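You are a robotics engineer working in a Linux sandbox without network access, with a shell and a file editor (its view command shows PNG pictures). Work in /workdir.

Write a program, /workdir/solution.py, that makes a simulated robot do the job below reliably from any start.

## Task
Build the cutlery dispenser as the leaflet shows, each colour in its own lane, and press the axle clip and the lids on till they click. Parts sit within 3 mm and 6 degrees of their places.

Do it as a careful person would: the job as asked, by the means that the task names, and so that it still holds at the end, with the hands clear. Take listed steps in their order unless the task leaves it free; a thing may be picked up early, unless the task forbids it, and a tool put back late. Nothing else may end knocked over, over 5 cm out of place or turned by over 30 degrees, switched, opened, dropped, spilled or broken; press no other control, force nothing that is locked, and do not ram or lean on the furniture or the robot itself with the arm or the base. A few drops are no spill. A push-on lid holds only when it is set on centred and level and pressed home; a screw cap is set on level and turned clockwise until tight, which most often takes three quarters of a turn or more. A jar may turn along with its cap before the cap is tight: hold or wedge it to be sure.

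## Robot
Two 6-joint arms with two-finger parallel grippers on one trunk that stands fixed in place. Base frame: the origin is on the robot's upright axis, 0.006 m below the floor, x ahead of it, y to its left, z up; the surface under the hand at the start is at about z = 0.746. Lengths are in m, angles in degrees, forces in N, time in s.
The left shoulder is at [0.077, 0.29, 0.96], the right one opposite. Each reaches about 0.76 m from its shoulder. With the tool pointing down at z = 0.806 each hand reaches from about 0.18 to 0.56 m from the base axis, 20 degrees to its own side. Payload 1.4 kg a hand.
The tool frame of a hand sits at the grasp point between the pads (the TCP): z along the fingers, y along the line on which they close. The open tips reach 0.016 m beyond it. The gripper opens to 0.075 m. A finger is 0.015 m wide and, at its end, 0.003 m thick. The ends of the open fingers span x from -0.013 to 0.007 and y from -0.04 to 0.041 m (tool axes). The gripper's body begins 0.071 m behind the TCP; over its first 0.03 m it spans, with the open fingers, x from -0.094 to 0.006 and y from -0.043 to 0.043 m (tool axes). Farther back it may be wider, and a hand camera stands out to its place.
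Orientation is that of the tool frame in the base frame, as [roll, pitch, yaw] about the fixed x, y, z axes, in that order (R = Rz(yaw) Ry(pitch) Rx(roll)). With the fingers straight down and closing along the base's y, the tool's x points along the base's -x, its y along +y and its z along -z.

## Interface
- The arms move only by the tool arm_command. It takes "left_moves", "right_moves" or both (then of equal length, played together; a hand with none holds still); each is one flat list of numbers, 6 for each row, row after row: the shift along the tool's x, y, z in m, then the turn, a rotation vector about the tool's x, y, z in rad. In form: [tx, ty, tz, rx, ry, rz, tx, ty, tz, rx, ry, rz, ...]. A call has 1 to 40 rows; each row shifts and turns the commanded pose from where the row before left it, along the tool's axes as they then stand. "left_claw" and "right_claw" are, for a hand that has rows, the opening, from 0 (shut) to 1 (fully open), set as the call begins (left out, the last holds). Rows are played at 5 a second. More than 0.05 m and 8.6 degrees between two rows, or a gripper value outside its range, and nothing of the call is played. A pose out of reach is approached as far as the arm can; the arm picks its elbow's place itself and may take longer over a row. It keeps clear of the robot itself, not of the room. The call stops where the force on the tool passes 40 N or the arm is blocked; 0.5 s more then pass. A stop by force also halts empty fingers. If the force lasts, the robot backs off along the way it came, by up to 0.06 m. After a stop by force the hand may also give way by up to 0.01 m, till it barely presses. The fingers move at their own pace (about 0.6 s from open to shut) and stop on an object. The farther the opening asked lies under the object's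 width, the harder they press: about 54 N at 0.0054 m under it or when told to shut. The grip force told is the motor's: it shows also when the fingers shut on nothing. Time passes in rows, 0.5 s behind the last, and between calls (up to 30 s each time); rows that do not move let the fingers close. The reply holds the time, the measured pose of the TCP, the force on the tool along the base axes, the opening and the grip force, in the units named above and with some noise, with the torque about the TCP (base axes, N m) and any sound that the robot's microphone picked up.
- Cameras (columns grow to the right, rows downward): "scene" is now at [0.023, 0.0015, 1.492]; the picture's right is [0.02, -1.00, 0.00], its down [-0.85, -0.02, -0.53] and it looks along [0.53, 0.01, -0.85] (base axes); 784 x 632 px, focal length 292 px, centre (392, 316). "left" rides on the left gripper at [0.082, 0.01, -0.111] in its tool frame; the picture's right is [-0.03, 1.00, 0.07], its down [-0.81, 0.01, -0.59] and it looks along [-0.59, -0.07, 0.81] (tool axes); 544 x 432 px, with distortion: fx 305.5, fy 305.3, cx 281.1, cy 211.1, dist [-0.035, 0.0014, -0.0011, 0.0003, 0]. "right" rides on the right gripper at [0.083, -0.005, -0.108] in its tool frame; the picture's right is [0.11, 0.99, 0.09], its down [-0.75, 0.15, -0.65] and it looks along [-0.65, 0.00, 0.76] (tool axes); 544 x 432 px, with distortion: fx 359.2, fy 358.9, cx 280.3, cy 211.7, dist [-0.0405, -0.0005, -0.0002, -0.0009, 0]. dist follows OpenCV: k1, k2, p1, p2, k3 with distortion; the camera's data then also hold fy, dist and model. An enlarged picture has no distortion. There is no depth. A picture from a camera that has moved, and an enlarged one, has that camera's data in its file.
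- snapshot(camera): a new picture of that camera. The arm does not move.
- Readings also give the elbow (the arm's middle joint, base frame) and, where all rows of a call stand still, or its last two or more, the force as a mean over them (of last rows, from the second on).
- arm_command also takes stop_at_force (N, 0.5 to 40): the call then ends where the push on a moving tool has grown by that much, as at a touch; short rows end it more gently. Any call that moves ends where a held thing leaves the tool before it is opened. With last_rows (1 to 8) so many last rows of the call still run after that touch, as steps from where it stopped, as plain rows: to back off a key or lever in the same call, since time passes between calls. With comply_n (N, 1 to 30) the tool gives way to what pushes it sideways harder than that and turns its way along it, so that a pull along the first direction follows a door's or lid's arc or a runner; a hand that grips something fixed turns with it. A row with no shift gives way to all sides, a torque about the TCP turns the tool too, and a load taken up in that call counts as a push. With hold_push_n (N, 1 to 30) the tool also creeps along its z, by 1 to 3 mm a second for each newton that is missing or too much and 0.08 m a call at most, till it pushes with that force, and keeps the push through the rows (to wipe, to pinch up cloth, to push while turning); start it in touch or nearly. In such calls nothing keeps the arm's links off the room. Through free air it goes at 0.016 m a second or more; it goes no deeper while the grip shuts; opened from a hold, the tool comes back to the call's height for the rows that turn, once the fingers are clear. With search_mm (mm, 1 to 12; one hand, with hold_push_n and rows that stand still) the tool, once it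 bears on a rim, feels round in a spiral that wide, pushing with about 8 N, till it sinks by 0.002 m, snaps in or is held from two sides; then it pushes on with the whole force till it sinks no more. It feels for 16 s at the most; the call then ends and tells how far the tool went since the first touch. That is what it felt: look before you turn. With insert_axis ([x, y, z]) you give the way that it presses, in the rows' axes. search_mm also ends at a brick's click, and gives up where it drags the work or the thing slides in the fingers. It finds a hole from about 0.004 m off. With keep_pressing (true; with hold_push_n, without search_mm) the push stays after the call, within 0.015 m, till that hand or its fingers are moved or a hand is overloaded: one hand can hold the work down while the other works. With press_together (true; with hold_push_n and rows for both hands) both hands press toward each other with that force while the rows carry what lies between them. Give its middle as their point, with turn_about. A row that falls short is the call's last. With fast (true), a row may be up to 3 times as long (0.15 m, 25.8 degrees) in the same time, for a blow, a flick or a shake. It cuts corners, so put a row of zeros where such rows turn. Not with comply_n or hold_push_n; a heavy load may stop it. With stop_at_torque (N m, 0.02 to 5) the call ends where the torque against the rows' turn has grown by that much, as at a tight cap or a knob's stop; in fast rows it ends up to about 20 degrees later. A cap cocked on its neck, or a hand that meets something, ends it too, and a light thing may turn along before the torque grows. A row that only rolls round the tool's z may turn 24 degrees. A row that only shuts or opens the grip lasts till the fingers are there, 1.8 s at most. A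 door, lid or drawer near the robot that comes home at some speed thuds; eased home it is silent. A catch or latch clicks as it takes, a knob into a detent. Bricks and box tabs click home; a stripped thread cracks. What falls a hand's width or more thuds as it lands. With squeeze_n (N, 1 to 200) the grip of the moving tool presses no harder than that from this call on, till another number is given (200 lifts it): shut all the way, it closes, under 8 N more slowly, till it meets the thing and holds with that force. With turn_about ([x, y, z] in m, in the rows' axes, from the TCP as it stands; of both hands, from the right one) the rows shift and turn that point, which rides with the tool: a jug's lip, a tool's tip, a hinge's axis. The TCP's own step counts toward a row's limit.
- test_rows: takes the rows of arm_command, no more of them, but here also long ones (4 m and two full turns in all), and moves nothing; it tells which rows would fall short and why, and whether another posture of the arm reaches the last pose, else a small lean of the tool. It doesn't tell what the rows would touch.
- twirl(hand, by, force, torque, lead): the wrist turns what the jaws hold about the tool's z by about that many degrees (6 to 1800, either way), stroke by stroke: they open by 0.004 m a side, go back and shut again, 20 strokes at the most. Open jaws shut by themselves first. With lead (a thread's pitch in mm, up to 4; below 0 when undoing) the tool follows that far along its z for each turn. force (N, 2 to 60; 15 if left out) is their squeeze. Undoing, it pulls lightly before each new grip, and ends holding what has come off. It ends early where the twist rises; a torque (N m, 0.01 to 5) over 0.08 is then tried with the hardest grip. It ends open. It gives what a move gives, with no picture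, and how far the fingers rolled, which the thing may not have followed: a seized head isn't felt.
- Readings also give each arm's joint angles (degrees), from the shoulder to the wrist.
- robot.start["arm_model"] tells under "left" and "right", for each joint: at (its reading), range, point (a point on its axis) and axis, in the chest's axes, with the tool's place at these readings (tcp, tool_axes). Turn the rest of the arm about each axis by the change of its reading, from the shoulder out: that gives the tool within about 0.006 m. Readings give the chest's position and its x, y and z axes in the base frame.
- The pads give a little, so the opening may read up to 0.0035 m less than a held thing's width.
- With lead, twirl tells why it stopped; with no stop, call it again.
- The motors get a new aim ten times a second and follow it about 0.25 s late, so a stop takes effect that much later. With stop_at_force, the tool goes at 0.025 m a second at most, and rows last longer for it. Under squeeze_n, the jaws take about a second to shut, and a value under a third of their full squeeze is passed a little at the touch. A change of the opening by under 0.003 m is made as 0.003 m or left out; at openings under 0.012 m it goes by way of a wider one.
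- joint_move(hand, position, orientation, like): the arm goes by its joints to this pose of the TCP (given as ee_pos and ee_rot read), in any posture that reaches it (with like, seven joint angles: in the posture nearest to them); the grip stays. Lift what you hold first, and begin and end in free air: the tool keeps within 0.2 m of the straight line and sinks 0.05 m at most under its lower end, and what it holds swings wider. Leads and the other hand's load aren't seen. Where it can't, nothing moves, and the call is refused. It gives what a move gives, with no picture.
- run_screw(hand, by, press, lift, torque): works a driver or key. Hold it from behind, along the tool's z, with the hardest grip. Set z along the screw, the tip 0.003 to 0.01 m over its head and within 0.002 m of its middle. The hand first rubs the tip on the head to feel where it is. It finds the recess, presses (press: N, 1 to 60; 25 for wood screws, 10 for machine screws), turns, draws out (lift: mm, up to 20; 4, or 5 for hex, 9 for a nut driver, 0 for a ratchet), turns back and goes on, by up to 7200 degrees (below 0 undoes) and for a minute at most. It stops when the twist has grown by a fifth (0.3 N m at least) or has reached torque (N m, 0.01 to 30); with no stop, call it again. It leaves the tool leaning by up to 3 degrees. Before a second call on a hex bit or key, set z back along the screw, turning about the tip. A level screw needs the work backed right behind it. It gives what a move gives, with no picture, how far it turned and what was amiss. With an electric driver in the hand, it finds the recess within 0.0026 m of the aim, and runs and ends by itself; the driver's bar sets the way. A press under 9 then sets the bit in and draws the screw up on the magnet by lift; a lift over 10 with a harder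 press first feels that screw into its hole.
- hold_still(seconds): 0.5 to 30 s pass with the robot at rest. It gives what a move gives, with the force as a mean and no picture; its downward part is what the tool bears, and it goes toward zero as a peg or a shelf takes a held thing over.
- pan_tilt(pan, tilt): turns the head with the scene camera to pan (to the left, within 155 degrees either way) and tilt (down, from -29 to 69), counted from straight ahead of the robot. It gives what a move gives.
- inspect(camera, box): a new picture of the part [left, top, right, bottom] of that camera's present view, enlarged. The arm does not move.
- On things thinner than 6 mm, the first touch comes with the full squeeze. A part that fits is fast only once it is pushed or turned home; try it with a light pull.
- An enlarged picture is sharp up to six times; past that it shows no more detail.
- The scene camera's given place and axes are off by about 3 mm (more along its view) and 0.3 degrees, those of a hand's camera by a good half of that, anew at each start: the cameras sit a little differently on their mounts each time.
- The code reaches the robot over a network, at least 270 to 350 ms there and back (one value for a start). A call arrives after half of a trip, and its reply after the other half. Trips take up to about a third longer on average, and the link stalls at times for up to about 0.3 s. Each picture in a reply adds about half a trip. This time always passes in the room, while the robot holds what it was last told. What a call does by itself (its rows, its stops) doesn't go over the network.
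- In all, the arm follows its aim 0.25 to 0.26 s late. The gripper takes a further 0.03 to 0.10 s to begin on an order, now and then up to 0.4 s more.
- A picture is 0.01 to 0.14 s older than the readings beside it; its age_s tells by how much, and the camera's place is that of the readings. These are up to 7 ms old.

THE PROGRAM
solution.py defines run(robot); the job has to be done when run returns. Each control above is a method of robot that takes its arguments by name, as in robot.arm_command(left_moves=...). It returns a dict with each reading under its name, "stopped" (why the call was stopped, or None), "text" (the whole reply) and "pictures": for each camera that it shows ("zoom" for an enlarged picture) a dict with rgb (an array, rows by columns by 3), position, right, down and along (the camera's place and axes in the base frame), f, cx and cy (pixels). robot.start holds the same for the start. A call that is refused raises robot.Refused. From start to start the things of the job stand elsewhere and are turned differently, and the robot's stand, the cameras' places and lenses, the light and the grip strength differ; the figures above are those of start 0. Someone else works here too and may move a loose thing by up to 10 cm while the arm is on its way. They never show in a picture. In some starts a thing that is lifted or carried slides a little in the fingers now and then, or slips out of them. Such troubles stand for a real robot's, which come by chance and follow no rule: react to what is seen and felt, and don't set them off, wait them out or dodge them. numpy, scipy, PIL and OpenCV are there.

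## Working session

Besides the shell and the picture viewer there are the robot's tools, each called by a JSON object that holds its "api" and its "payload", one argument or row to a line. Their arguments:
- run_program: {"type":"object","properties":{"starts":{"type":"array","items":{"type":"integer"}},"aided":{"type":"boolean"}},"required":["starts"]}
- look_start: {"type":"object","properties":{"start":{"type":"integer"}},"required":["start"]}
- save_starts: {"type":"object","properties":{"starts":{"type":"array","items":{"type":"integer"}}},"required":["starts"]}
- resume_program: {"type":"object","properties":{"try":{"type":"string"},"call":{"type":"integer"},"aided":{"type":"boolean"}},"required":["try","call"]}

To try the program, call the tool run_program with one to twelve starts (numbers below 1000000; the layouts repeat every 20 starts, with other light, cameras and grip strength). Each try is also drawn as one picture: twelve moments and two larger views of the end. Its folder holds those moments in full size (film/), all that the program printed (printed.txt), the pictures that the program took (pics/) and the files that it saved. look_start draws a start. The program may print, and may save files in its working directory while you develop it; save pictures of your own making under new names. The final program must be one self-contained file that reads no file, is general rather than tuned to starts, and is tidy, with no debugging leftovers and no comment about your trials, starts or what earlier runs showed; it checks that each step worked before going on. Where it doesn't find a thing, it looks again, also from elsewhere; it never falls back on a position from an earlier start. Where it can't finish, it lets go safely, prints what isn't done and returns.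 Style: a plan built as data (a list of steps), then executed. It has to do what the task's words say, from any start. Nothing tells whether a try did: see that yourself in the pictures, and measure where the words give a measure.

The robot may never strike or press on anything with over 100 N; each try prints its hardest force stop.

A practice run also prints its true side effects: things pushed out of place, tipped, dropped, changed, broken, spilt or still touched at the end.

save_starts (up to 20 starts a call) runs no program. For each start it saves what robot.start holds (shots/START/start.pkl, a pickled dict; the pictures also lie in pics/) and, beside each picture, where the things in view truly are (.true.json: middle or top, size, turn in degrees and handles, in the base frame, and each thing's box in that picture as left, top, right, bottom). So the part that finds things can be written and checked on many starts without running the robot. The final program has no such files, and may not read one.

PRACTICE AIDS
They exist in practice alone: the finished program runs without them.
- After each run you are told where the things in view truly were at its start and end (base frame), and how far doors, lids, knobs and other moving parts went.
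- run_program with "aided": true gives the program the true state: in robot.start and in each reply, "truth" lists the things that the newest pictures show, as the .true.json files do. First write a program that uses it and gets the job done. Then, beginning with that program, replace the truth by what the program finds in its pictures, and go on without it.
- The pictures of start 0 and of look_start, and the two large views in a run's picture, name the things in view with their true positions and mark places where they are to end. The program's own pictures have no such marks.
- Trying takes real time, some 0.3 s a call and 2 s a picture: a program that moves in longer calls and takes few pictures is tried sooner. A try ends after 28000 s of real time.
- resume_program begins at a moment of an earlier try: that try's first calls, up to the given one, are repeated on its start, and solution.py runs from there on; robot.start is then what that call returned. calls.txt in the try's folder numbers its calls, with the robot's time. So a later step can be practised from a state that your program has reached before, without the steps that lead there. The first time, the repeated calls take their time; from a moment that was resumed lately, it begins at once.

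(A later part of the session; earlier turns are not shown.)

```bash
cd /workdir && cat src/e_arm.py src/f_planner.py
```

```text
# ---------------------------------------------------------------- moving an arm

class Setback(Exception):
    """Something went wrong that another try may put right."""


class Arm:
    """Moves one arm through postures, allowing for the give and the friction of its joints."""

    STIFFNESS = np.array([80.0, 80, 80, 10, 10, 10])
    FRICTION = np.array([0.3, 0.05, 0.4, 0.5, 0.58, 0.58]) * DEG
    FRICTION_BY_LEVER = np.array([0, 2.9, 1.0, 4.0, 0, 0]) * DEG
    JERKINESS = np.array([0.13, 0.1, 0.25, 0.08, 0.08, 0.08]) * DEG
    MOST_BIAS = np.array([0, 2, 2, 3, 2, 0.5]) * DEG
    JOINT_SETS = np.array(list(itertools.product((0, 1), repeat=6)))
    EMPTY = 0.0, np.zeros(3)
    NO_THRUST = np.zeros(3), np.zeros(3)

    def __init__(self, robot, world, side):
        self.robot, self.world, self.side = robot, world, side
        self.chain = world.chain[side]
        self.aim = self.angles.copy()
        self.extra_friction, self.bias = np.zeros(6), np.zeros(6)
        self.pressure = np.zeros(6)
        self.load = self.EMPTY
        self.clicks = 0

    @property
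    def angles(self):
        return self.world.angles[self.side]

    @property
    def tool(self):
        return self.world.frame(self.side)

    @property
    def opening(self):
        return self.world.opening[self.side]

    def _read(self, reply):
        self.reply = reply
        self.clicks += any(sound in reply["text"] for sound in ("click", "snap"))
        for side in SIDES:
            self.world.read_arm(side, reply)

    def jump(self, frame):
        """Lets the robot find its own way to a frame of the readings."""
        turns = Rotation.from_matrix(frame[:3, :3]).as_euler("xyz", degrees=True)
        self._read(self.robot.joint_move(hand=self.side, position=frame[:3, 3].tolist(), orientation=turns.tolist()))
        self.aim = self.chain.solve(frame)

    def send(self, aims, opening=None, **options):
        rows = []
        for aim in aims:
            distance, angle = gap(self.chain.tool(self.aim), self.chain.tool(aim))
            frames = self.chain.tool(np.linspace(self.aim, aim, 2 + int(max(distance / 0.045, angle / (7.5 * DEG)))))
            rows += [step_between(a, b) for a, b in zip(frames, frames[1:])]
            self.aim = aim
        if opening is not None:
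            options[f"{self.side}_claw"] = float(np.clip(opening / FULL_OPENING, 0, 1))
        for first in range(0, len(rows), 40):
            moves = {f"{self.side}_moves": np.ravel(rows[first:first + 40]).tolist()}
            self._read(self.robot.arm_command(**moves, **options))
            if self.reply["stopped"] or "out of reach" in self.reply["text"]:
                reason = self.reply["stopped"] or "out of reach"
                self.stand_fast()
                raise Setback(f"the {self.side} arm was stopped: {reason}")

    def stand_fast(self):
        """Makes the present posture the aim, from which further rows count."""
        self.aim, self.pressure = self.angles.copy(), np.zeros(6)
        with contextlib.suppress(self.robot.Refused):
            self.jump(self.chain.tool(self.angles))

    def set_fingers(self, opening, squeeze=200):
        self.send([self.aim], opening, squeeze_n=squeeze)

    def give(self, angles, force, point):
        """How far the joints' aims must lead for the tool to exert a force at one of its points."""
        screws = self.chain.screws(angles)
        return screws.T @ np.r_[force, np.cross(carry(self.chain.tool(angles), point), force)] / self.STIFFNESS

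    def _lead(self, angles):
        weight, centre = self.load
        return self.bias + self.give(angles, weight * UP, centre)

    def follow(self, postures, opening=None, thrust=None):
        """Goes through postures, one a row.

        In touch with something, a thrust (a force and a point of the tool) is given, and a joint that
        fell short tries harder. In free air there is none, and the arm learns from where its joints end up.
        """
        reached, sense = self.angles.copy(), np.zeros(6)
        far = np.abs(postures[-1] - reached).max() > 10 * DEG
        self.extra_friction *= 0.6 if far else 1
        band = self.FRICTION + self.FRICTION_BY_LEVER * np.abs(self.world.levers(self.side, postures[-1])) + self.extra_friction
        strain = self.aim - self.angles - self._lead(self.angles) - self.pressure
        drag = np.clip(strain, -1.1 * band, 1.1 * band)
        insistence = 0 if thrust is None else 0.7 * DEG
        pressures = np.linspace(self.pressure, self.give(reached, *(thrust or self.NO_THRUST)), len(postures) + 1)[1:]
        aims = []
        for posture, self.pressure in zip(postures, pressures):
            moving = np.abs(posture - reached) > 0.05 * DEG
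            sense = np.where(moving, np.sign(posture - reached), sense)
            drag = np.where(moving, sense * np.clip(sense * strain, band, band + insistence), drag)
            reached = np.where(moving, posture, reached)
            aims.append(reached + self._lead(reached) + drag + self.pressure)
        self.send(np.clip(aims + aims[-1:] * 2, *self.chain.limits.T), opening)
        if thrust is None:
            short = np.clip(reached - self.angles, -DEG, DEG) * np.abs(sense)
            self.bias = np.clip(self.bias + (0.4 if far else 0.3) * short, -self.MOST_BIAS, self.MOST_BIAS)
            self.extra_friction += (0.15 if far else 0.3) * short * sense
            self.extra_friction = np.clip(self.extra_friction, -0.3 * band, 0.6 * DEG)

    def travel(self, postures, opening=None, pace=0.04):
        """Goes by the joints from posture to posture, easing in and out of each."""
        path = [self.angles]
        for posture in postures:
            distance, angle = gap(self.chain.tool(path[-1]), self.chain.tool(posture))
            shares = np.linspace(0, 1, 3 + int(1.3 * max(distance / pace, angle / (7 * DEG))))[1:, None]
            path += list(path[-1] + (posture - path[-1]) * (shares - 0.1 * np.sin(2 * math.pi * shares)))
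        self.follow(path[1:], opening)

    def line(self, target, pace):
        """The postures on the straight way to a frame."""
        start = self.tool
        distance, angle = gap(start, target)
        shares = np.linspace(0, 1, 2 + int(max(distance, 0.15 * angle) / pace))[1:]
        postures = self.world.posture(self.side, np.array([nudged(start, step_between(start, target) * share)
                                                           for share in shares]))
        if self.chain.slack(postures).min() < -2:
            raise Setback(f"the {self.side} arm does not reach")
        return postures

    def glide(self, target, pace=0.008, thrust=None):
        self.follow(self.line(target, pace), thrust=thrust)

    def correction(self, target, points, weights):
        """How far some points of the tool are off, and the joint step that best puts it right.

        A joint moves in jerks, so only those take part whose help is worth more than their jerk.
        """
        now, wanted = carry(self.tool, points), carry(target, points)
        screws = self.chain.screws(self.angles)
        rates = (screws[:3].T + np.cross(screws[3:].T, carry(self.chain.tool(self.angles), points)[:, None])) @ weights.T
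        rates = np.vstack([np.vstack(rates.transpose(0, 2, 1)) / math.sqrt(len(points)), 0.015 * screws[3:]])
        miss = ((wanted - now) @ weights.T).ravel() / math.sqrt(len(points))
        errors = np.r_[miss, 0.015 * turn_vector(target @ inverse(self.tool))]
        sizes = np.linalg.norm(rates, axis=0)
        used = rates * self.JOINT_SETS[:, None]
        steps = np.linalg.solve(used.transpose(0, 2, 1) @ used + np.diag((0.05 * sizes) ** 2),
                                (errors @ used)[..., None])[..., 0]
        left = (((errors - steps @ rates.T) ** 2).sum(1) + ((0.05 * sizes * steps) ** 2).sum(1)
                + self.JOINT_SETS @ (self.JERKINESS * sizes) ** 2)
        return np.linalg.norm(miss), steps[1 + left[1:].argmin()]

    def nudge(self, step, thrust=None):
        self.follow([self.angles + step / 2, self.angles + step], thrust=thrust)

    def settle(self, target, points, weights, tolerance, tries=6):
        """Brings some points of the tool to where they are with the tool at the target."""
        miss, step = self.correction(target, points, weights)
        for _ in range(tries):
            if miss < tolerance:
                break
            if miss > 0.02:
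                raise Setback(f"the {self.side} arm is not where it was sent")
            self.nudge(step)
            miss, step = self.correction(target, points, weights)
        return miss

    def push(self, target, force, point, rows=3):
        """Holds the tool toward a frame and adds a force at one of its points."""
        self.follow(np.linspace(self.angles, self.line(target, 1.0)[-1], rows + 1)[1:], thrust=(force, point))


# ---------------------------------------------------------------- grips and ways

@dataclass(frozen=True, eq=False)
class Grip:
    """Where the fingertips' lower corner lies on a part (kit millimetres) and how the hand stands."""
    corner: np.ndarray
    width: float
    cost: float
    play: float = 0.012

    def tool(self, world):
        return world.sized(self.corner) @ shift(*-FINGER_CORNER)

    def slid_to(self, world, held):
        """This grip as it is now, with the part at that frame in the tool's axes."""
        corner = inverse(held) @ shift(*FINGER_CORNER)
        return Grip(pose(corner[:3, :3], corner[:3, 3] / world.scale / MM), self.width, 0, self.play)

    def fits(self, world, opening):
        """Whether shut fingers that read this opening can have the part between them."""
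        return opening > 0.3 * MM and abs(opening + MM - self.width * world.scale * MM) < 3.5 * MM

    def opening(self, world):
        return min(self.width * world.scale * MM + self.play, FULL_OPENING)


@dataclass(frozen=True)
class Hold:
    cost: float
    side: str
    grip: Grip
    likeness: np.ndarray


@dataclass(frozen=True)
class Handling:
    grips: list
    likenesses: list     # the turns that leave the part as it is
    squeeze: float       # N
    weight: float        # N
    depth: float         # how far the part sinks into its seat, in kit millimetres
    tolerance: float     # how well it has to be lined up for that, in millimetres
    leading: np.ndarray  # its points that have to be lined up
    dip: float = 0.0     # without a lead-in, one side goes first, by a roll of so many degrees, and finds its wall
    way_out: tuple = (0, 0, 1)
    makeshifts: tuple = ()  # grips that only serve to pick the part up or to pass it on

    @property
    def any_grips(self):
        return [*self.grips, *self.makeshifts]


EITHER_WAY = [pose(), spin(z=180)]

HANDLING = {
    "tray": Handling([Grip(hand_at((-27.4, -5 * yaw / 90, 8), yaw, tilt), 2.5, abs(tilt - 15) / 30)
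                      for yaw in (90, -90) for tilt in range(5, 50, 10)]
                     + [Grip(hand_at((-5, -93.6, 8), yaw, tilt), 2.5, 2) for yaw in (0, 180) for tilt in (30, 40)],
                     EITHER_WAY, 30, 0.4, 5, 1.2, level(28, 94, 0)),
    "lever": Handling([Grip(hand_at((-38 + tilt / 15, 0, -3), 0, tilt), 40, abs(tilt - 20) / 40) for tilt in range(5, 60, 5)],
                      [pose()], 200, 0.2, 21, 0.9, level(6, 20, -6), dip=3.5),
    "axle": Handling([Grip(hand_at((0, y, -7), 90, tilt), width, cost + abs(tilt - 40) / 20)
                      for y, width, cost in ((100, 6, 0), (-12, 17.4, 2)) for tilt in (30, 35, 40, 45)],
                     [spin(y=roll) for roll in range(0, 360, 10)], 200, 0.5, AXLE_LENGTH, 0.7,
                     np.array([[0, AXLE_LENGTH, 0]] * 9 + [[0, 0, 0]]), way_out=(0, -1, 0)),
    "clip": Handling([Grip(hand_at((tilt / 10 - 3, 0, 26), 0, tilt), 5.8, tilt / 40) for tilt in range(0, 60, 5)]
                     + [Grip(hand_at((-7.5, 0, 25), 0, tilt), 5.8, 3) for tilt in (50, 55)],
                     EITHER_WAY, 200, 0.05, 13, 0.7, level(8, 1, 3)),
    "magazine": Handling([Grip(hand_at((x, 0, 84), 0, tilt), 43.8, abs(x) / 15 + tilt / 60)
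                          for x in (0, -15, -30, -45, -60) for tilt in range(30, 90, 5)],
                         EITHER_WAY, 200, 1.5, 22, 1.0, level(86, 20, 0)),
    "lid": Handling([Grip(hand_at((x, 0, 3), 0, tilt), 49.6, abs(x) / 60 + tilt / 60)
                     for x in (-30, -50, -70) for tilt in range(20, 80, 5)],
                    EITHER_WAY, 35, 0.3, LID_SKIRT, 0.7, level(88, 22, 0)),
}

PRESSES = [Grip(hand_at((0, 0, LID_HEIGHT), yaw, tilt), 0, tilt / 8, 0)
           for yaw in range(-90, 90, 15) for tilt in range(10, 80, 5)]

BACKDROP = Shape([box((235, 300), (-700, 700), (0, 350))], spacing=40)


def raised(frame, height):
    return shift(z=height) @ frame


def drawn_back(tool, distance):
    """The tool's frame after it has moved back along the middle of its fingers."""
    return tool @ shift(*distance * unit([-0.2, 0, -1]))


def resting(side):
    return hand_at((0.22, 0.52 if side == "left" else -0.52, 1.0))


class Planner:
    """Chooses grips and finds ways that keep the arms and their loads clear of everything."""

    ENOUGH = 0.025
    HANDOVER_COST = 4

    def __init__(self, world):
        self.world = world

    def obstacles(self, side, without=()):
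        world = self.world
        solids = {part: (part.shape, world.enlarged(world.frame(part))) for part in world.parts if part != world.held(side)}
        solids["backdrop"] = BACKDROP, world.enlarged(world.frame(STAND))
        solids["pedestal"] = PEDESTAL, pose()
        solids.update(world.arm_solids(other(side)))
        solids.update({(kind, "rest"): (RESTS[kind], world.enlarged(frame)) for kind, frame in world.rests.items()})
        return [(shape, np.linalg.inv(frame)) for name, (shape, frame) in solids.items() if name not in without]

    def room(self, moving, obstacles, enough=ENOUGH, floor=math.inf):
        """The least clearance of shapes, each at several frames, from the obstacles and the boards."""
        boards = min(self.world.frame("table")[2, 3] + 8 * MM * self.world.scale, floor)
        least = enough
        for shape, frames in moving:
            least = min(least, (frames[:, 2, :3] @ shape.corners.T + frames[:, 2, 3:]).min() - boards)
            for obstacle, back in obstacles:
                if least < -0.005:
                    return least
                if obstacle is not PEDESTAL or shape is not LIMBS[1]:
                    least = obstacle.clearance(shape, back @ frames, least).min()
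        return least

    def strain(self, side, part, grip, frames, obstacles):
        """How awkward it is to hold a part at these frames; infinite where it can't be done."""
        world = self.world
        postures = world.posture(side, np.array(frames) @ grip.tool(world))
        slack = world.chain[side].slack(postures).min()
        if slack < 2:
            return math.inf
        solids = list(world.arm_solids(side, postures, grip.opening(world)).values())
        fingers = self.room(solids[:2], obstacles, floor=carry(frames[0], part.shape.corners * world.scale)[:, 2].min())
        own_load = [(part.shape, np.linalg.inv(world.enlarged(frames[0])))]
        body = min(self.room(solids[2:], obstacles), self.room([(shape, at[:1]) for shape, at in solids[2:4]], own_load))
        if fingers < 0 or body < 0.003:
            return math.inf
        stretch = max(0.0, 70 - postures[:, 2].min() / DEG)
        return max(0, 10 - slack) / 3 + (stretch / 20) ** 2 + max(0, 3 - fingers / MM) + max(0, 12 - body / MM) / 4

    def holds(self, part, frames, grips=None, sides=SIDES):
        """The ways to hold a part at all of these frames, the easiest first."""
        handling, holds = HANDLING[part.kind], []
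        for side in sides:
            obstacles = self.obstacles(side, [part, *self.world.arm_solids(other(side))])
            for likeness, grip in itertools.product(handling.likenesses, grips or handling.grips):
                strain = self.strain(side, part, grip, np.array(frames) @ likeness, obstacles)
                if strain < math.inf:
                    holds.append(Hold(strain + grip.cost / 2, side, grip, likeness))
        return sorted(holds, key=lambda hold: hold.cost)

    def can_seat(self, side, part, frame):
        """Whether the hand can bring its part to a frame, the way it holds it now."""
        world = self.world
        posture = world.posture(side, frame @ inverse(world.value[part]))
        obstacles = self.obstacles(side, world.arm_solids(other(side)))
        return (world.chain[side].slack(posture) > 0
                and self.room(world.arm_solids(side, posture[None]).values(), obstacles) > -1.5 * MM)

    def go_together(self, giver, part, given, taken, grip, extra=0.0):
        """Whether two hands have room to hold one part at these tool frames."""
        world, opening = self.world, grip.opening(self.world)
        needed = min(0.12 * part.shape.radius - 2 * MM, 0.012) + extra
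        return all(shape.clearance(theirs, (inverse(frame) @ their_frame)[None], self.ENOUGH)[0] > needed
                   for theirs, their_frame in world.hand_solids(other(giver), taken, opening).values()
                   for shape, frame in world.hand_solids(giver, given, opening).values())

    def passing(self, part, given, grip):
        """The hold in which the other hand can take a part over with a grip, if there is one."""
        for likeness in HANDLING[part.kind].likenesses:
            tools = given.grip.tool(self.world), likeness @ grip.tool(self.world)
            if self.go_together(given.side, part, *tools, grip, MM) and self.meeting(given.side, part, *tools) is not None:
                return Hold(0, other(given.side), grip, likeness)
        return None

    def relay(self, part, takes, puts):
        """The holds that lead from taking a part to seating it, and the likeness in which it is seated."""
        ways = [(take, put) for take in takes for put in puts if take.side != put.side or take.grip is put.grip]
        ways.sort(key=lambda way: way[0].cost + way[1].cost + self.HANDOVER_COST * (way[0].side != way[1].side))
        for take, put in ways:
            holds = [take] if take.side == put.side else [take, self.passing(part, take, put.grip)]
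            if holds[-1]:
                return holds, put.likeness
        for take, grip in itertools.product(takes[:6], sorted(HANDLING[part.kind].any_grips, key=lambda grip: grip.cost)):
            same_side = [put for put in puts if put.side == take.side]
            between = same_side and self.passing(part, take, grip)
            for put in same_side[:8] if between else ():
                back = self.passing(part, between, put.grip)
                if back:
                    return [take, between, back], put.likeness
        raise Setback(f"no grip serves for the {part}")

    def meeting(self, giver, part, given, taken):
        """The giving tool's frame at which the other hand can take a part over, if there is one."""
        world, taker = self.world, other(giver)
        inward = -1 if giver == "left" else 1
        tools = np.array([hand_at((x, -0.04 * inward, z), inward * yaw, tilt) for x in (0.32, 0.37) for z in (0.94, 0.99)
                          for yaw in range(0, 150, 10) for tilt in range(0, 100, 10)])
        parts = tools @ inverse(given)
        postures = {giver: [world.posture(giver, tools)],
                    taker: [world.posture(taker, drawn_back(parts @ taken, way)) for way in (0, 0.06)]}
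        slack = np.min([world.chain[side].slack(angles) for side in SIDES for angles in postures[side]], axis=0)
        obstacles = self.obstacles(giver, [part, *world.arm_solids(taker)])
        for index in np.argsort(50 * tools[:, 2, 3] - 20 * parts[:, 2, 2] - np.minimum(slack, 20))[:60]:
            moving = [(part.shape, world.enlarged(parts[index:index + 1]))]
            for side in SIDES:
                moving += world.arm_solids(side, np.array(postures[side])[:, index]).values()
            if slack[index] > 5 and self.room(moving, obstacles) > 0.02:
                return tools[index]
        return None

    def viewpoint(self, side, points, yaw, tilt, distance, through=(), busy=()):
        """A free tool frame from which the hand's camera sees some points, about from that way and distance.

        Some things may be in the way of the look, and the other hand may need room at some more frames.
        """
        world, obstacles = self.world, self.obstacles(side)
        for tool in busy:
            solids = world.arm_solids(other(side), world.posture(other(side), tool), FULL_OPENING).values()
            obstacles += [(shape, inverse(frame)) for shape, frame in solids]
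        own = world.arm_solids(side)
        screens = {name: solid for name, solid in world.solids().items() if name not in (*own, *through)}
        changes = itertools.product(range(-5, 6), range(-3, 6), range(-1, 4))
        for aside, flatter, farther in sorted(changes, key=np.linalg.norm):
            attitude = hand_at((0, 0, 0), yaw + 12 * aside, tilt + 10 * flatter)
            seen = carry(attitude @ world.mount[side], (distance + 0.05 * farther) * unit([0, -0.3, 1]))
            tool = shift(*(points.mean(0) - seen)) @ attitude
            posture = world.posture(side, tool)
            if (world.chain[side].slack(posture) > 6
                    and world.hidden(side, tool @ world.mount[side], points, screens).mean() < 0.4
                    and self.room_along(side, posture[None], obstacles) >= self.ENOUGH):
                return tool
        return None

    def room_along(self, side, postures, obstacles, enough=ENOUGH):
        world = self.world
        moving = list(world.arm_solids(side, postures).values())
        load = world.held(side)
        if load:
            moving.insert(0, (load.shape, world.enlarged(world.tool_at(side, postures) @ world.value[load])))
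        return self.room(moving, obstacles, enough)

    def route(self, side, target):
        """Postures that lead the tool to a frame."""
        world, obstacles = self.world, self.obstacles(side)
        chain, start, end = world.chain[side], world.angles[side], world.posture(side, target)
        if chain.slack(end) < -1:
            raise Setback(f"the {side} arm does not reach")
        ends = np.array([world.frame(side), target])
        margins = (0.055, 0.035, 0.018, 0.008) if world.held(side) else (0.03, 0.018, 0.008)
        at_ends = [self.room_along(side, posture[None], obstacles, margins[0]) for posture in (start, end)]

        def passable(vias, margin):
            stops = [start, *vias, end]
            postures = np.vstack([np.linspace(a, b, 3 + int(np.abs(b - a).max() / (2.5 * DEG)))
                                  for a, b in zip(stops, stops[1:])])
            away = np.linalg.norm(world.tool_at(side, postures)[:, None, :3, 3] - ends[:, :3, 3], axis=2)
            needed = np.minimum((np.array(at_ends) - 0.002 + (0.2 + 5 * margin) * away).min(1), margin)
            needed = np.floor(needed / 0.002) * 0.002
            return all(self.room_along(side, postures[needed == need], obstacles, need + MM) >= need
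                       for need in np.unique(needed)[::-1])

        def detours(random_ones):
            yield ends[:0]
            for height in np.arange(0.015, 0.2, 0.025):
                for back in (0, 0.05, 0.12):
                    vias = shift(-back) @ ends
                    vias[:, 2, 3] = np.maximum(ends[:, 2, 3], ends[:, 2, 3].min() + height)
                    yield from (vias[:1], vias[1:], vias)
            for _ in range(random_ones):
                yield np.array([shift(*world.rng.uniform((-0.2, -0.1, 0), (0.03, 0.1, 0.2))) @ end for end in ends])

        for margin in margins:
            for frames in detours(150 if margin < 0.02 else 20):
                vias = [world.posture(side, frame) for frame in frames]
                if all(chain.slack(via) > 1 for via in vias) and passable(vias, margin):
                    return [*vias, end]
        raise Setback(f"no clear way for the {side} arm")
```

```bash
cd /workdir && cat src/g_eyes.py dev/try1.py dev/harness.py; cat lg; ls runs/023_start22 | head -30
```

```text
# ---------------------------------------------------------------- looking

class Eyes:
    """Takes pictures and brings what they show into the world."""

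    def __init__(self, robot, world):
        self.robot, self.world = robot, world
        self.whole = {camera: View(camera, picture) for camera, picture in robot.start["pictures"].items()}

    def view(self, camera, points=None):
        """A new picture, enlarged to the neighbourhood of these points if there are any."""
        picture, whole = None, self.whole[camera]
        if points is not None:
            local = carry(inverse(self.world.frame(f"{camera} camera")), points)
            pixels, border = whole.project(local), 0.018 * whole.focal / np.maximum(local[:, 2:], 0.05)
            low, high = np.maximum((pixels - border).min(0), 0), np.minimum((pixels + border).max(0), whole.size)
            share = max(((high - low) / whole.size).max(), 1 / 6)
            if share < 0.8:
                corner = np.clip((low + high - share * whole.size) / 2, 0, (1 - share) * whole.size)
                part = np.r_[corner, corner + share * whole.size].tolist()
                picture = self.robot.inspect(camera=camera, box=part)["pictures"]["zoom"]
        view = View(camera, picture or self.robot.snapshot(camera=camera)["pictures"][camera])
        self.world.read_view(view)
        return view

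    def corners(self, part):
        return carry(self.world.frame(part), part.shape.bounds * self.world.scale)

    def match(self, views, part):
        """How well the part's model fits the pictures, or None if it is out of sight."""
        return self.world.fit(views, [part]).get(part)

    def rematch(self, views, part, sigmas, axes=None):
        """Matches a part that has most likely stayed where it was, but may have moved by that much."""
        world = self.world
        before = world.value, world.covariance.copy()
        stayed = self.match(views, part)
        if stayed is None:
            return None
        after, (world.value, world.covariance) = (world.value, world.covariance), before
        world.unsettle(part, sigmas, axes)
        moved = self.match(views, part) or 0
        if moved > max(stayed + 0.07, world.GOOD_MATCH):
            return moved
        world.value, world.covariance = after
        return stayed

    def overview(self):
        """Overlapping pictures of the whole work area."""
        return [self.view("scene", box((0.28, 0.75), (y - 0.27, y + 0.27), (0.74, 0.8))) for y in (0.33, 0, -0.33)]

    def best_find(self, part, views, lyings, sigmas):
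        """Seeks a part that lies in one of some ways, and checks the best finds in close-ups."""
        world, checked = self.world, []
        finds = [find for view in views for lying in lyings for find in world.spot(view, part, lying, sigmas)]
        finds.sort(key=lambda find: -find[0])
        for score, frame in finds[:6]:
            fresh = all(gap(frame, known)[0] > 0.008 or frame[2, :3] @ known[2, :3] < 0.99 for _, known, _, _ in checked)
            if score > max(0.4, finds[0][0] - 0.12) and fresh:
                world.place(part, frame, sigmas)
                view = self.view("scene", self.corners(part))
                checked.append((world.fit([view], [part], keep=False).get(part, 0), frame, sigmas, view))
        world.forget(part)
        return max(checked, key=lambda find: find[0], default=(0, None, None, None))

    def locate(self, part, views):
        """Seeks a part as it was laid out and then, unless that is convincing, as it may have fallen."""
        world = self.world
        table = world.frame("table")[2, 3]
        find = self.best_find(part, views, [shift(z=table + LAID_OUT[part.kind] * world.scale * MM)], FOUND)
        if find[0] < world.SURE_MATCH:
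            lyings = [shift(z=table + 0.005 - carry(face, part.shape.corners * world.scale)[:, 2].min()) @ face
                      for face in FACES[part.kind]]
            fallen = self.best_find(part, views, lyings, FALLEN)
            find = fallen if fallen[0] > find[0] + 0.06 else find
        score, frame, sigmas, view = find
        if score > world.GOOD_MATCH:
            world.place(part, frame, sigmas)
            self.match([view], part)

    def views_of(self, part):
        """New pictures from the cameras that should see a part."""
        world, solids = self.world, self.world.solids()
        return [self.view(camera, None if camera in SIDES else self.corners(part)) for camera, whole in self.whole.items()
                if len(world.outline(whole, part, solids)) > (8 if camera in SIDES else 3)]

    def lanes(self):
        """Each colour's lane, read from the labels on the stand."""
        world = self.world
        labels = [carry(world.frame(STAND), lane_label(lane) * world.scale * MM) for lane in LANES]
        view = self.view("scene", np.vstack(labels))
        votes = {}
        for lane, label in zip(LANES, labels):
            pixels = np.rint(view.project(carry(inverse(world.frame("scene camera")), label))).astype(np.int32)
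            inside = cv2.fillConvexPoly(np.zeros(view.rgb.shape[:2], np.uint8), pixels, 1) > 0
            votes.update({(colour, lane): view.tint(colour)[inside].mean() for colour in COLOURS})
        orders = [dict(zip(order, LANES)) for order in itertools.permutations(COLOURS)]
        return max(orders, key=lambda order: sum(votes[pair] for pair in order.items()))
CK=None
_run=run; _carry=carry_out
def carry_out(b,step):
    checkpoint(b,step.action+'_'+str(step.part)); return _carry(b,step)
_print=print
def print(*a,**k):
    if 'file' not in k: log('SAY',*a)
    _print(*a,**k)
def run(robot):
    os.makedirs('v',exist_ok=True); robot=Tap(robot)
    try:
        if CK:
            b=STATE['b']=restore(robot,'/workdir/runs/%s/ck_%s.pkl'%CK); steps=plan(b.lanes)
            work_off(b,steps[[(s.action+'_'+str(s.part)).replace(' ','_') for s in steps].index(CK[1]):][:CK_N])
        else: _run(robot)
    finally: checkpoint(STATE['b'],'end')
_init=Builder.__init__
def init(s,r): STATE['b']=s; _init(s,r)
Builder.__init__=init
import pickle,time,sys,os,traceback
np.set_printoptions(precision=2,suppress=True,linewidth=200)
LOG=open('log.txt','w'); STATE=dict(clock=0,calls=0,pic=0,depth=0,truth=None,view=None)
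def log(*a): print('%4.0f'%STATE['clock'],' '*STATE['depth'],*a,file=LOG,flush=True)
class Tap:
    def __init__(s,r): s.r=r; s.start=r.start; s.Refused=r.Refused
    def __getattr__(s,n):
        if n.startswith('__'): raise AttributeError(n)
        def f(**k):
            STATE['calls']+=1
            r=getattr(s.r,n)(**k); STATE['clock']=r.get('clock',STATE['clock'])
            if r.get('truth') and r.get('pictures') and k.get('camera')=='scene': STATE['truth']=r['truth']
            odd=[l for l in r['text'].split('\n') if n in('arm_command','joint_move','hold_still') and not l.startswith(('clock','left_','right_','chest','head','left joints','right joints'))]
            if odd: log('TEXT',odd,r['stopped'])
            return r
        return f
    def __reduce__(s): return (type(None),())
def short(a):
    if isinstance(a,Arm): return a.side
    if isinstance(a,Hold): return '%s %.1f %s'%(a.side,a.cost,short(a.grip))
    if isinstance(a,Grip): return 'grip(%s z%s c%.1f)'%(a.corner[:3,3].round(0),a.corner[:3,2].round(2),a.cost)
    if isinstance(a,np.ndarray) and a.shape==(4,4): return str((a[:3,3]*1000).round(0))
    if isinstance(a,list): return '[..]'
    return '%.4f'%a if isinstance(a,float) else str(a)
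def trace(cls,name,after=None):
    g=getattr(cls,name,None)
    if g is None: return
    def f(s,*a,**k):
        if not after: log(name,*map(short,a))
        STATE['depth']+=1
        try: r=g(s,*a,**k)
        finally: STATE['depth']-=1
        if after: after(s,r,*a,**k)
        return r
    setattr(cls,name,f)
U=np.r_[[MM]*3,[DEG]*3]
def rel(p):
    b=STATE['b']
    try: return (step_between(b.seat(p),b.world.frame(p))/U).round(1)
    except Exception: return ''
def a_follow(s,r,postures,opening=None,thrust=None):
    p=s.world.held(s.side)
    log('mv',s.side[0],len(postures),'' if thrust is None else 'T%.0f'%np.linalg.norm(thrust[0]),'err',((postures[-1]-s.angles)/DEG).round(1),'F',np.round(s.reply[s.side+'_contact_force']),rel(p) if p else '')
def a_push(s,r,target,force,point,**k):
    p=s.world.held(s.side)
    log('push',s.side[0],force,'F',s.reply[s.side+'_contact_force'],'tip',(carry(s.tool,point)/MM).round(1),'rot',(step_between(target,s.tool)/U)[3:].round(1),rel(p) if p else '')
MOVES=[]
_follow=Arm.follow
def follow(s,postures,opening=None,thrust=None):
    free=thrust is None; q0,a0,b0,c0=s.angles.copy(),s.aim.copy(),s.extra_friction.copy(),s.bias.copy(); _follow(s,postures,opening,thrust)
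    MOVES.append((s.side,free,q0,a0,np.array(postures),s.aim.copy(),s.angles.copy(),b0,c0))
Arm.follow=follow
OPEN={}
def flush(keep=0):
    for n in sorted(OPEN)[:max(len(OPEN)-keep,0)]:
        v,O=OPEN.pop(n); cv2.imwrite('v/%03d.jpg'%n,draw(v,O.values()),[1,88])
def a_view(s,v,*a,**k):
    flush(3); STATE['pic']+=1; v.n=STATE['pic']; OPEN[v.n]=v,{}
    pickle.dump((v.camera,v.given,v.focal,v.centre,cv2.imencode('.png',v.rgb,[16,1])[1]),open('v/%03d.view'%v.n,'wb'))
_fit=World.fit
def fit(s,views,names,keep=True):
    if not keep: return _fit(s,views,names,keep)
    view=views[0]; view.k=getattr(view,'k',-1)+1; pickle.dump((names,s),open('v/%03d_%d.pkl'%(view.n,view.k),'wb'))
    cam=view.camera+' camera'; before={n:inverse(s.frame(cam))@s.frame(n) for n in names}
    r=_fit(s,views,names,keep); t=[]; S=STATE['sight']
    for n,sc in r.items():
        d,a=gap(before[n],inverse(s.frame(cam))@s.frame(n))
        t.append('%s %.2f'%(str(n)[:9],sc)+(' (%s) d%.1f a%.1f'%(' '.join('%s%.2f/%d'%(x.outline.view.camera[0],x.outline.match(0,.5)[1].mean(),len(x.outline)) for x in S if x.name==n),d/MM,a/DEG) if not t else ''))
    if r:
        for x in S:
            if x.outline.view.n in OPEN: OPEN[x.outline.view.n][1][x.name]=x.outline
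    if t and not(STATE.get("quiet") and min(r.values())>.6 and d<.004): log("fit #%d"%view.n,', '.join(t[:3]))
    return r
trace(World,'_sightings',lambda s,r,*a:STATE.update(sight=r))
World.fit=fit
for n in [k for k,v in vars(Builder).items() if callable(v) and k not in('__init__','seat','short_of_seat','depth','way_to_go','is_seated','watch','look_at_work','guide','aim','seating','present_grip','has_entered','park','line_up','ways_to_seat','ways_to_take')]: trace(Builder,n)
trace(Builder,'watch',lambda s,r,arm,p,*a,**k:log('watch',rel(p),'sd',(s.world.doubt(p,STAND)/U).round(1)))
def a_seated(s,r,p):
    t=''
    if STATE['truth']:
        B,_=truth_frames(STATE['truth'])
        if p in B and STAND in B: t='true %s'%(step_between(B[STAND]@inverse(s.world.frame(STAND))@s.seat(p),B[p])/U).round(1)
    log('SEATED',p,r,rel(p),t)
trace(Builder,'is_seated',a_seated)
trace(Arm,'follow',a_follow); trace(Arm,'push',a_push); trace(Eyes,'view',a_view)
trace(Arm,'settle',lambda s,r,*a,**k:log('settled %.2f'%(r/MM)))
trace(Arm,'set_fingers',lambda s,r,*a,**k:log('fingers',a,s.opening,s.reply[s.side+'_gripper_force']))
def checkpoint(b,name):
    b._calls=STATE['calls']; flush(); pickle.dump(MOVES,open('moves.pkl','wb')); pickle.dump(b,open('ck_%s.pkl'%name.replace(' ','_'),'wb')); log('CHECKPOINT',name,'call',STATE['calls'])
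def restore(robot,path):
    b=pickle.load(open(path,'rb')); b.robot=b.eyes.robot=robot; STATE['calls']=getattr(b,'_calls',355)
    for a in b.arms.values(): a.robot=robot
    return b
import types; _m=types.ModuleType('sol'); sys.modules['sol']=_m
for _c in (Builder,World,Arm,Eyes,Planner,Part,Grip,Chain,View): _c.__module__='sol'; setattr(_m,_c.__name__,_c)
_stock=Builder.take_stock
def take_stock(s,*a):
    STATE['quiet']=1
    try: _stock(s,*a)
    finally: STATE['quiet']=0
Builder.take_stock=take_stock
#!/bin/bash
# lg run from to [pattern to drop]
awk -v a=$2 -v b=$3 '$1>=a && $1<=b' /workdir/runs/$1/log.txt | sed -E 's/ +/ /g; s/\[ /[/g; s/ \]/]/g; s/dq (\[[^]]*\] )?//; s/\. / /g; s/\.\]/]/g; s/-0([] ])/0\1/g' | { if [ "$E" = 1 ]; then cat; else sed -E 's/err \[[^]]*\] //'; fi; } | grep -Ev "${4:-^$}" | cut -c1-${W:-170}
calls.txt
ck_end.pkl
ck_put_in_blue_lever.pkl
ck_put_in_green_lever.pkl
ck_put_in_orange_lever.pkl
ck_put_in_tray.pkl
film
film.png
log.txt
moves.pkl
pics
printed.txt
solution.py
v
```

```bash
cd /workdir && grep -n -B6 -A4 TEXT runs/023_start22/log.txt | cut -c1-420 | head -60; ./lg 023_start22 250 400 'mv|fit' | head -50
```

```text
43-  87     mv r 2 T0 err [-0.  -0.4  0.3 -0.5 -0.1 -0.1] F [ 1. -0. -2.] [-137.8 -249.1    6.9    1.2    0.2  168.1]
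44-  89     mv r 2 T0 err [-0.   0.5 -0.  -0.2 -0.1 -0. ] F [ 0. -0. -2.] [-136.1 -249.3   22.    -0.1    0.2  168.1]
45-  90     mv r 3 T0 err [-0.1 -0.1  0.  -0.5  0.1 -0. ] F [ 0. -1. -3.] [-138.9 -248.8   39.6    1.1    0.2  168.2]
46-  90   insert right tray
47- 110    mv r 56  err [-0.  -0.  -0.3 -0.2 -0.1 -0.2] F [-4. -2.  1.] [-4.7 -0.4 20.2 -0.5  0.6  0. ]
48- 110    post_lookout right tray 0.0000
49: 117      TEXT ["left hand out of reach, approached as far as the arm can: row 25 (row 25: the arm would meet the robot's body; short by 0.004 m and 1.0 degrees)"] None
50- 118  SAY put in the tray: the left arm was stopped: out of reach
51- 118  recover
52- 118   withdraw left
53- 119   fingers (0, 30) 0.0024 28.7
--
86- 141     fit #38 tray 0.79 (s0.89/47 r0.84/113 l0.83/115) d0.9 a0.3
87- 141    SEATED tray True [-1.9 -0.3  0.6 -0.2  0.8 -0.2] true [-0.9 -0.6  1.3  0.   0.  -0. ]
88- 141  CHECKPOINT put_in_green lever call 72
89- 141  put_in green lever
90- 141   fetch green lever
91- 141    take_stock
92: 146      TEXT ["left hand out of reach, approached as far as the arm can: row 6 (row 6: the arm would meet the robot's body; short by 0.004 m and 0.0 degrees)"] None
93- 147  SAY put in the green lever: the left arm was stopped: out of reach
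94- 147  recover
95- 147   withdraw left
96- 147   withdraw right
 259 settled 0.59
 259 close_on left orange lever grip([-36 0 -3] z[0.5 0 -0.87] c0.2)
 261 fingers (0, 200) 0.041 55.0
 261 lift left
 266 insert left orange lever
 274 post_lookout left orange lever 0.0000
 280 watch [-5.3 2.8 40.6 3.8 0.7 -0.1] sd [0.5 0.7 0.8 0.6 1 0.8]
 283 watch [-4 1.6 28.1 3.7 0.4 0] sd [0.4 0.6 0.7 0.5 0.8 0.8]
 289 settled 0.57
 289 watch [-3.1 2.2 25.4 3.7 -0.1 0.1] sd [0.4 0.6 0.6 0.4 0.7 0.7]
 296 slide_in left orange lever 0.0000
 299 centre left orange lever
 299 watch [-0.1 0.6 0.8 4 0.4 0.9] sd [0.5 0.6 0.7 0.4 0.8 0.7]
 299 let_go left stand
 301 fingers (np.float64(0.05345366115723098),) 0.0539 0.0
 301 check left orange lever
 304 find_again orange lever
 304 SEATED orange lever True [-0.7 0.1 0.1 0.7 -0.3 1.2] true [0.5 0.2 1.5 0 0 1]
 304 CHECKPOINT put_in_blue lever call 162
 304 put_in blue lever
 304 fetch blue lever
 304 take_stock
 319 grasp blue lever left 1.6 grip([-36 0 -3] z[0.5 0 -0.87] c0.2)
 332 settled 0.75
 332 close_on left blue lever grip([-36 0 -3] z[0.5 0 -0.87] c0.2)
 334 fingers (0, 200) 0.0406 55.2
 334 lift left
 338 insert left blue lever
 338 SAY put in the blue lever: the left arm does not reach
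 338 recover
 339 fingers (0, 200) 0.0406 54.9
 339 withdraw left
 342 withdraw right
 342 put_in blue lever
 342 fetch blue lever
 342 insert left blue lever
 342 SAY put in the blue lever: the left arm does not reach
 342 recover
 343 fingers (0, 200) 0.0406 55.1
 343 withdraw left
 343 withdraw right
 343 put_in blue lever
 343 fetch blue lever
 343 insert left blue lever
 343 SAY put in the blue lever: the left arm does not reach
 343 recover
 344 fingers (0, 200) 0.0406 54.9
 344 withdraw left
 344 withdraw right
 344 put_in blue lever
```

```bash
cd /workdir && sed -n '/^class Chain/,$p' src/b_models.py; sed -n '/def posture/,/def /p' src/d_world.py
```

```text
class Chain:
    """An arm's geometry: a swivel, three parallel hinges, a side hinge and a roll."""

    HOME = np.radians([0, 0, 90, 90, 90, 0])
    STRAIGHT_ELBOW = 20 * DEG

    def __init__(self, model, chest):
        self.limits = np.radians(model["range"])[JOINTS]
        self.limits[2, 0] = self.STRAIGHT_ELBOW
        self.axes = unit(np.array(model["axis"])[JOINTS])
        self.points = np.array(model["point"])[JOINTS] + chest
        homing = self.links(2 * self.HOME - np.radians(model["at"])[JOINTS])
        self.axes, self.points = self._hinges(homing)
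        self.home_tool = homing[-1] @ from_axes(model["tool_axes"], np.add(model["tcp"], chest))

    def _hinges(self, links):
        return (np.einsum("nij,nj->ni", links[:, :3, :3], self.axes),
                np.einsum("nij,nj->ni", links[:, :3, :3], self.points) + links[:, :3, 3])

    def links(self, angles):
        """How each link has moved from the home posture, for one posture or many."""
        vectors = (angles - self.HOME)[..., None] * self.axes
        moves = np.tile(np.eye(4), vectors.shape[:-1] + (1, 1))
        moves[..., :3, :3] = Rotation.from_rotvec(vectors.reshape(-1, 3)).as_matrix().reshape(vectors.shape + (3,))
        moves[..., :3, 3] = self.points - np.einsum("...nij,nj->...ni", moves[..., :3, :3], self.points)
        for joint in range(1, 6):
            moves[..., joint, :, :] = moves[..., joint - 1, :, :] @ moves[..., joint, :, :]
        return moves

    def tool(self, angles):
        return self.links(angles)[..., -1, :, :] @ self.home_tool

    def screws(self, angles):
        """Columns: the tool's motion in the base frame for each joint."""
        axes, points = self._hinges(self.links(angles))
        return np.vstack([np.cross(points, axes).T, axes.T])

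    def solve(self, frames):
        """The posture for one tool frame or many; not a number where it is too far."""
        def lean(vector):
            return math.atan2(vector[0], vector[2])

        swivel, shoulder, elbow, wrist, knuckle, _ = self.points
        upper, fore, drop = elbow - shoulder, wrist - elbow, wrist[2] - knuckle[2]
        moves = frames @ inverse(self.home_tool)
        centre = moves[..., :3, :3] @ (wrist - drop * UP) + moves[..., :3, 3] - swivel
        bearing = np.arctan2(centre[..., 1], centre[..., 0])
        rest = Rotation.from_rotvec(-bearing[..., None] * UP).as_matrix() @ moves[..., :3, :3]
        pitch = np.arctan2(rest[..., 0, 2], rest[..., 2, 2])
        out = np.hypot(centre[..., 0], centre[..., 1]) + drop * np.sin(pitch) - (shoulder - swivel)[0]
        high = centre[..., 2] + drop * np.cos(pitch) - (shoulder - swivel)[2]
        a, b = np.linalg.norm(upper), np.linalg.norm(fore)
        cosine = (out ** 2 + high ** 2 - a * a - b * b) / (2 * a * b)
        bend = np.arccos(np.where(np.abs(cosine) < 1, cosine, np.nan))
        lift = np.arctan2(out, high) - np.arctan2(b * np.sin(bend), a + b * cosine) - lean(upper)
        bend = bend + lean(upper) - lean(fore)
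        turns = np.stack([bearing, lift, bend, pitch - lift - bend, -np.arcsin(np.clip(rest[..., 1, 2], -1, 1)),
                          np.arctan2(rest[..., 1, 0], rest[..., 1, 1])], axis=-1)
        return self.HOME + turns * np.sign(self.axes.sum(1))

    def slack(self, angles):
        """How many degrees each posture keeps from the joints' limits."""
        room = np.minimum(angles - self.limits[:, 0], self.limits[:, 1] - angles).min(-1) / DEG
        return np.nan_to_num(room, nan=-90.0)
    def posture(self, side, tools):
        """The readings at which the tool truly is at a frame, or at each of some frames close together."""
        true = self.chain[side].solve(inverse(self.footing(side)) @ tools)
        return true - self.joint_errors(side, np.nan_to_num(true.reshape(-1, 6)[-1]) - self.value[side, "offsets"])

    def links(self, side, angles):
```

```bash
cd /workdir && cat dev/lib.py; cat dev/ed.py; sed -n '1,/^class Chain/p' src/b_models.py | grep -n -A45 'FINGER_CORNER =' | head -80
```

```text
import os,glob,pickle,time,json,sys
os.environ['OPENBLAS_NUM_THREADS']='1'
for _f in sorted(glob.glob('/workdir/src/*.py')): exec(compile(open(_f).read(),_f,'exec'))
np.set_printoptions(precision=2,suppress=True,linewidth=170)
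exec(open('/workdir/dev/common.py').read())
sys.modules['sol']=sys.modules[__name__]
def load_view(run,n):
    cam,given,f,c,png=pickle.load(open(f'/workdir/runs/{run}/v/{n:03d}.view','rb'))
    return View(cam,dict(right=given[:3,0],down=given[:3,1],along=given[:3,2],position=given[:3,3],f=f,cx=c[0]+.5,cy=c[1]+.5,rgb=cv2.imdecode(png,1)))
def load_world(run,n,k=0): return pickle.load(open(f'/workdir/runs/{run}/v/{n:03d}_{k}.pkl','rb'))
def load_b(run,name='end'): return pickle.load(open(f'/workdir/runs/{run}/ck_{name}.pkl','rb'))
def why(b,side,part,grip,frames):
    w,pl=b.world,b.planner; q=w.posture(side,np.array(frames)@grip.tool(w)); sl=w.chain[side].slack(q)
    if sl.min()<-50: return 'far'
    obs={p:(p.shape,w.enlarged(w.frame(p))) for p in w.parts if p!=part}; obs['ped']=PEDESTAL,pose(); obs.update({k:(RESTS[k],w.enlarged(f)) for k,f in w.rests.items()})
    S=w.arm_solids(side,q,grip.opening(w))
    c=sorted([(round(float(o.clearance(s,np.linalg.inv(f)@fr,.03).min())*1000,1),str(n)[-10:],str(k)) for n,(s,fr) in S.items() for k,(o,f) in obs.items()]+[(round(float(pl.room([v],[]))*1000,1),str(n)[-10:],'table') for n,v in S.items()])
    return 'slack %s q%s %s'%(sl.round(),(q[sl.argmin()]/DEG).round(),c[:2])
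def sub(path, old, new, n=1):
    import glob
    path=glob.glob('/workdir/src/'+path+'_*.py')[0] if len(path)==1 else path
    s=open(path).read(); assert s.count(old)>=1,(path,old); assert n==0 or s.count(old)==n,(path,old,s.count(old)); open(path,'w').write(s.replace(old,new))
def redef(path, name, new, indent='    '):
    """replace a whole def"""
    import glob,re
    path=glob.glob('/workdir/src/'+path+'_*.py')[0] if len(path)==1 else path
    s=open(path).read(); m=list(re.finditer(r'^%sdef %s\(.*\n(?:(?:%s[ ]+.*)?\n)*'%(indent,name,indent),s,re.M)); assert len(m)==1,(name,len(m))
    old=m[0].group(0); tail=old[len(old.rstrip('\n')):]
    open(path,'w').write(s[:m[0].start()]+(new.strip('\n')+tail if new else '')+s[m[0].end():])
111:FINGER_CORNER = np.array([5.6, 0, 16]) * MM
112-FINGER_SECTIONS = (  # z, x from and to, inner and outer face
113-    (16, -4, 5.6, 0, 2.8), (7.1, -13.6, 5.9, 0.1, 4.2), (-10.5, -28.7, 5.9, 0.8, 7.5), (-64.4, -78.4, 6.7, 4.5, 28.9))
114-
115-
116-def other(side):
117-    return SIDES[1 - SIDES.index(side)]
118-
119-
120-def finger_shape(sign):
121-    sections = [box((x0, x1), (sign * inner, sign * outer), [z]) for z, x0, x1, inner, outer in FINGER_SECTIONS]
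122-    return Shape([np.vstack(pair) for pair in zip(sections, sections[1:])], spacing=1)
123-
124-
125-FINGERS = {sign: finger_shape(sign) for sign in (1, -1)}
126-PALM = Shape([box((-94, 8), (-52, 52), (-103, -62)), box((-76, -12), (-32, 32), (-200, -103)),
127-              prism([(-12, -108), (-12, -140), (85, -130), (85, -112)], (-8, 8))], spacing=6)
128-RAIL = Solid([box((-94, 9), (-75, 75), (-100, -58))])
129-CAMERA_CASE = Shape([box((-14, 14), (-13, 13), (-24, 1))], spacing=6)
130-PEDESTAL = Shape([box((-100, 178), (-450, 450), (500, 856))]
131-                 + [box((0, 122), (y - 55, y + 55), (850, 1010)) for y in (-300, 300)], spacing=12)
132-LIMBS = {  # by joint, from that joint's point in the home posture
133-    1: Shape([box((-40, 40), (-48, 48), (-40, 305))], spacing=9),
134-    2: Shape([box((-40, 280), (-42, 42), (20, 98))], spacing=9),
135-    3: Shape([box((-35, 100), (-36, 36), (-108, 35))], spacing=9),
136-}
137-
138-
139-def hand_at(position, yaw=0.0, tilt=0.0):
140-    """A tool frame with the fingers down, tilted outward and then turned about the upright."""
141-    return shift(*position) @ spin(z=yaw) @ spin(y=180 - tilt)
142-
143-
144-class Chain:
```

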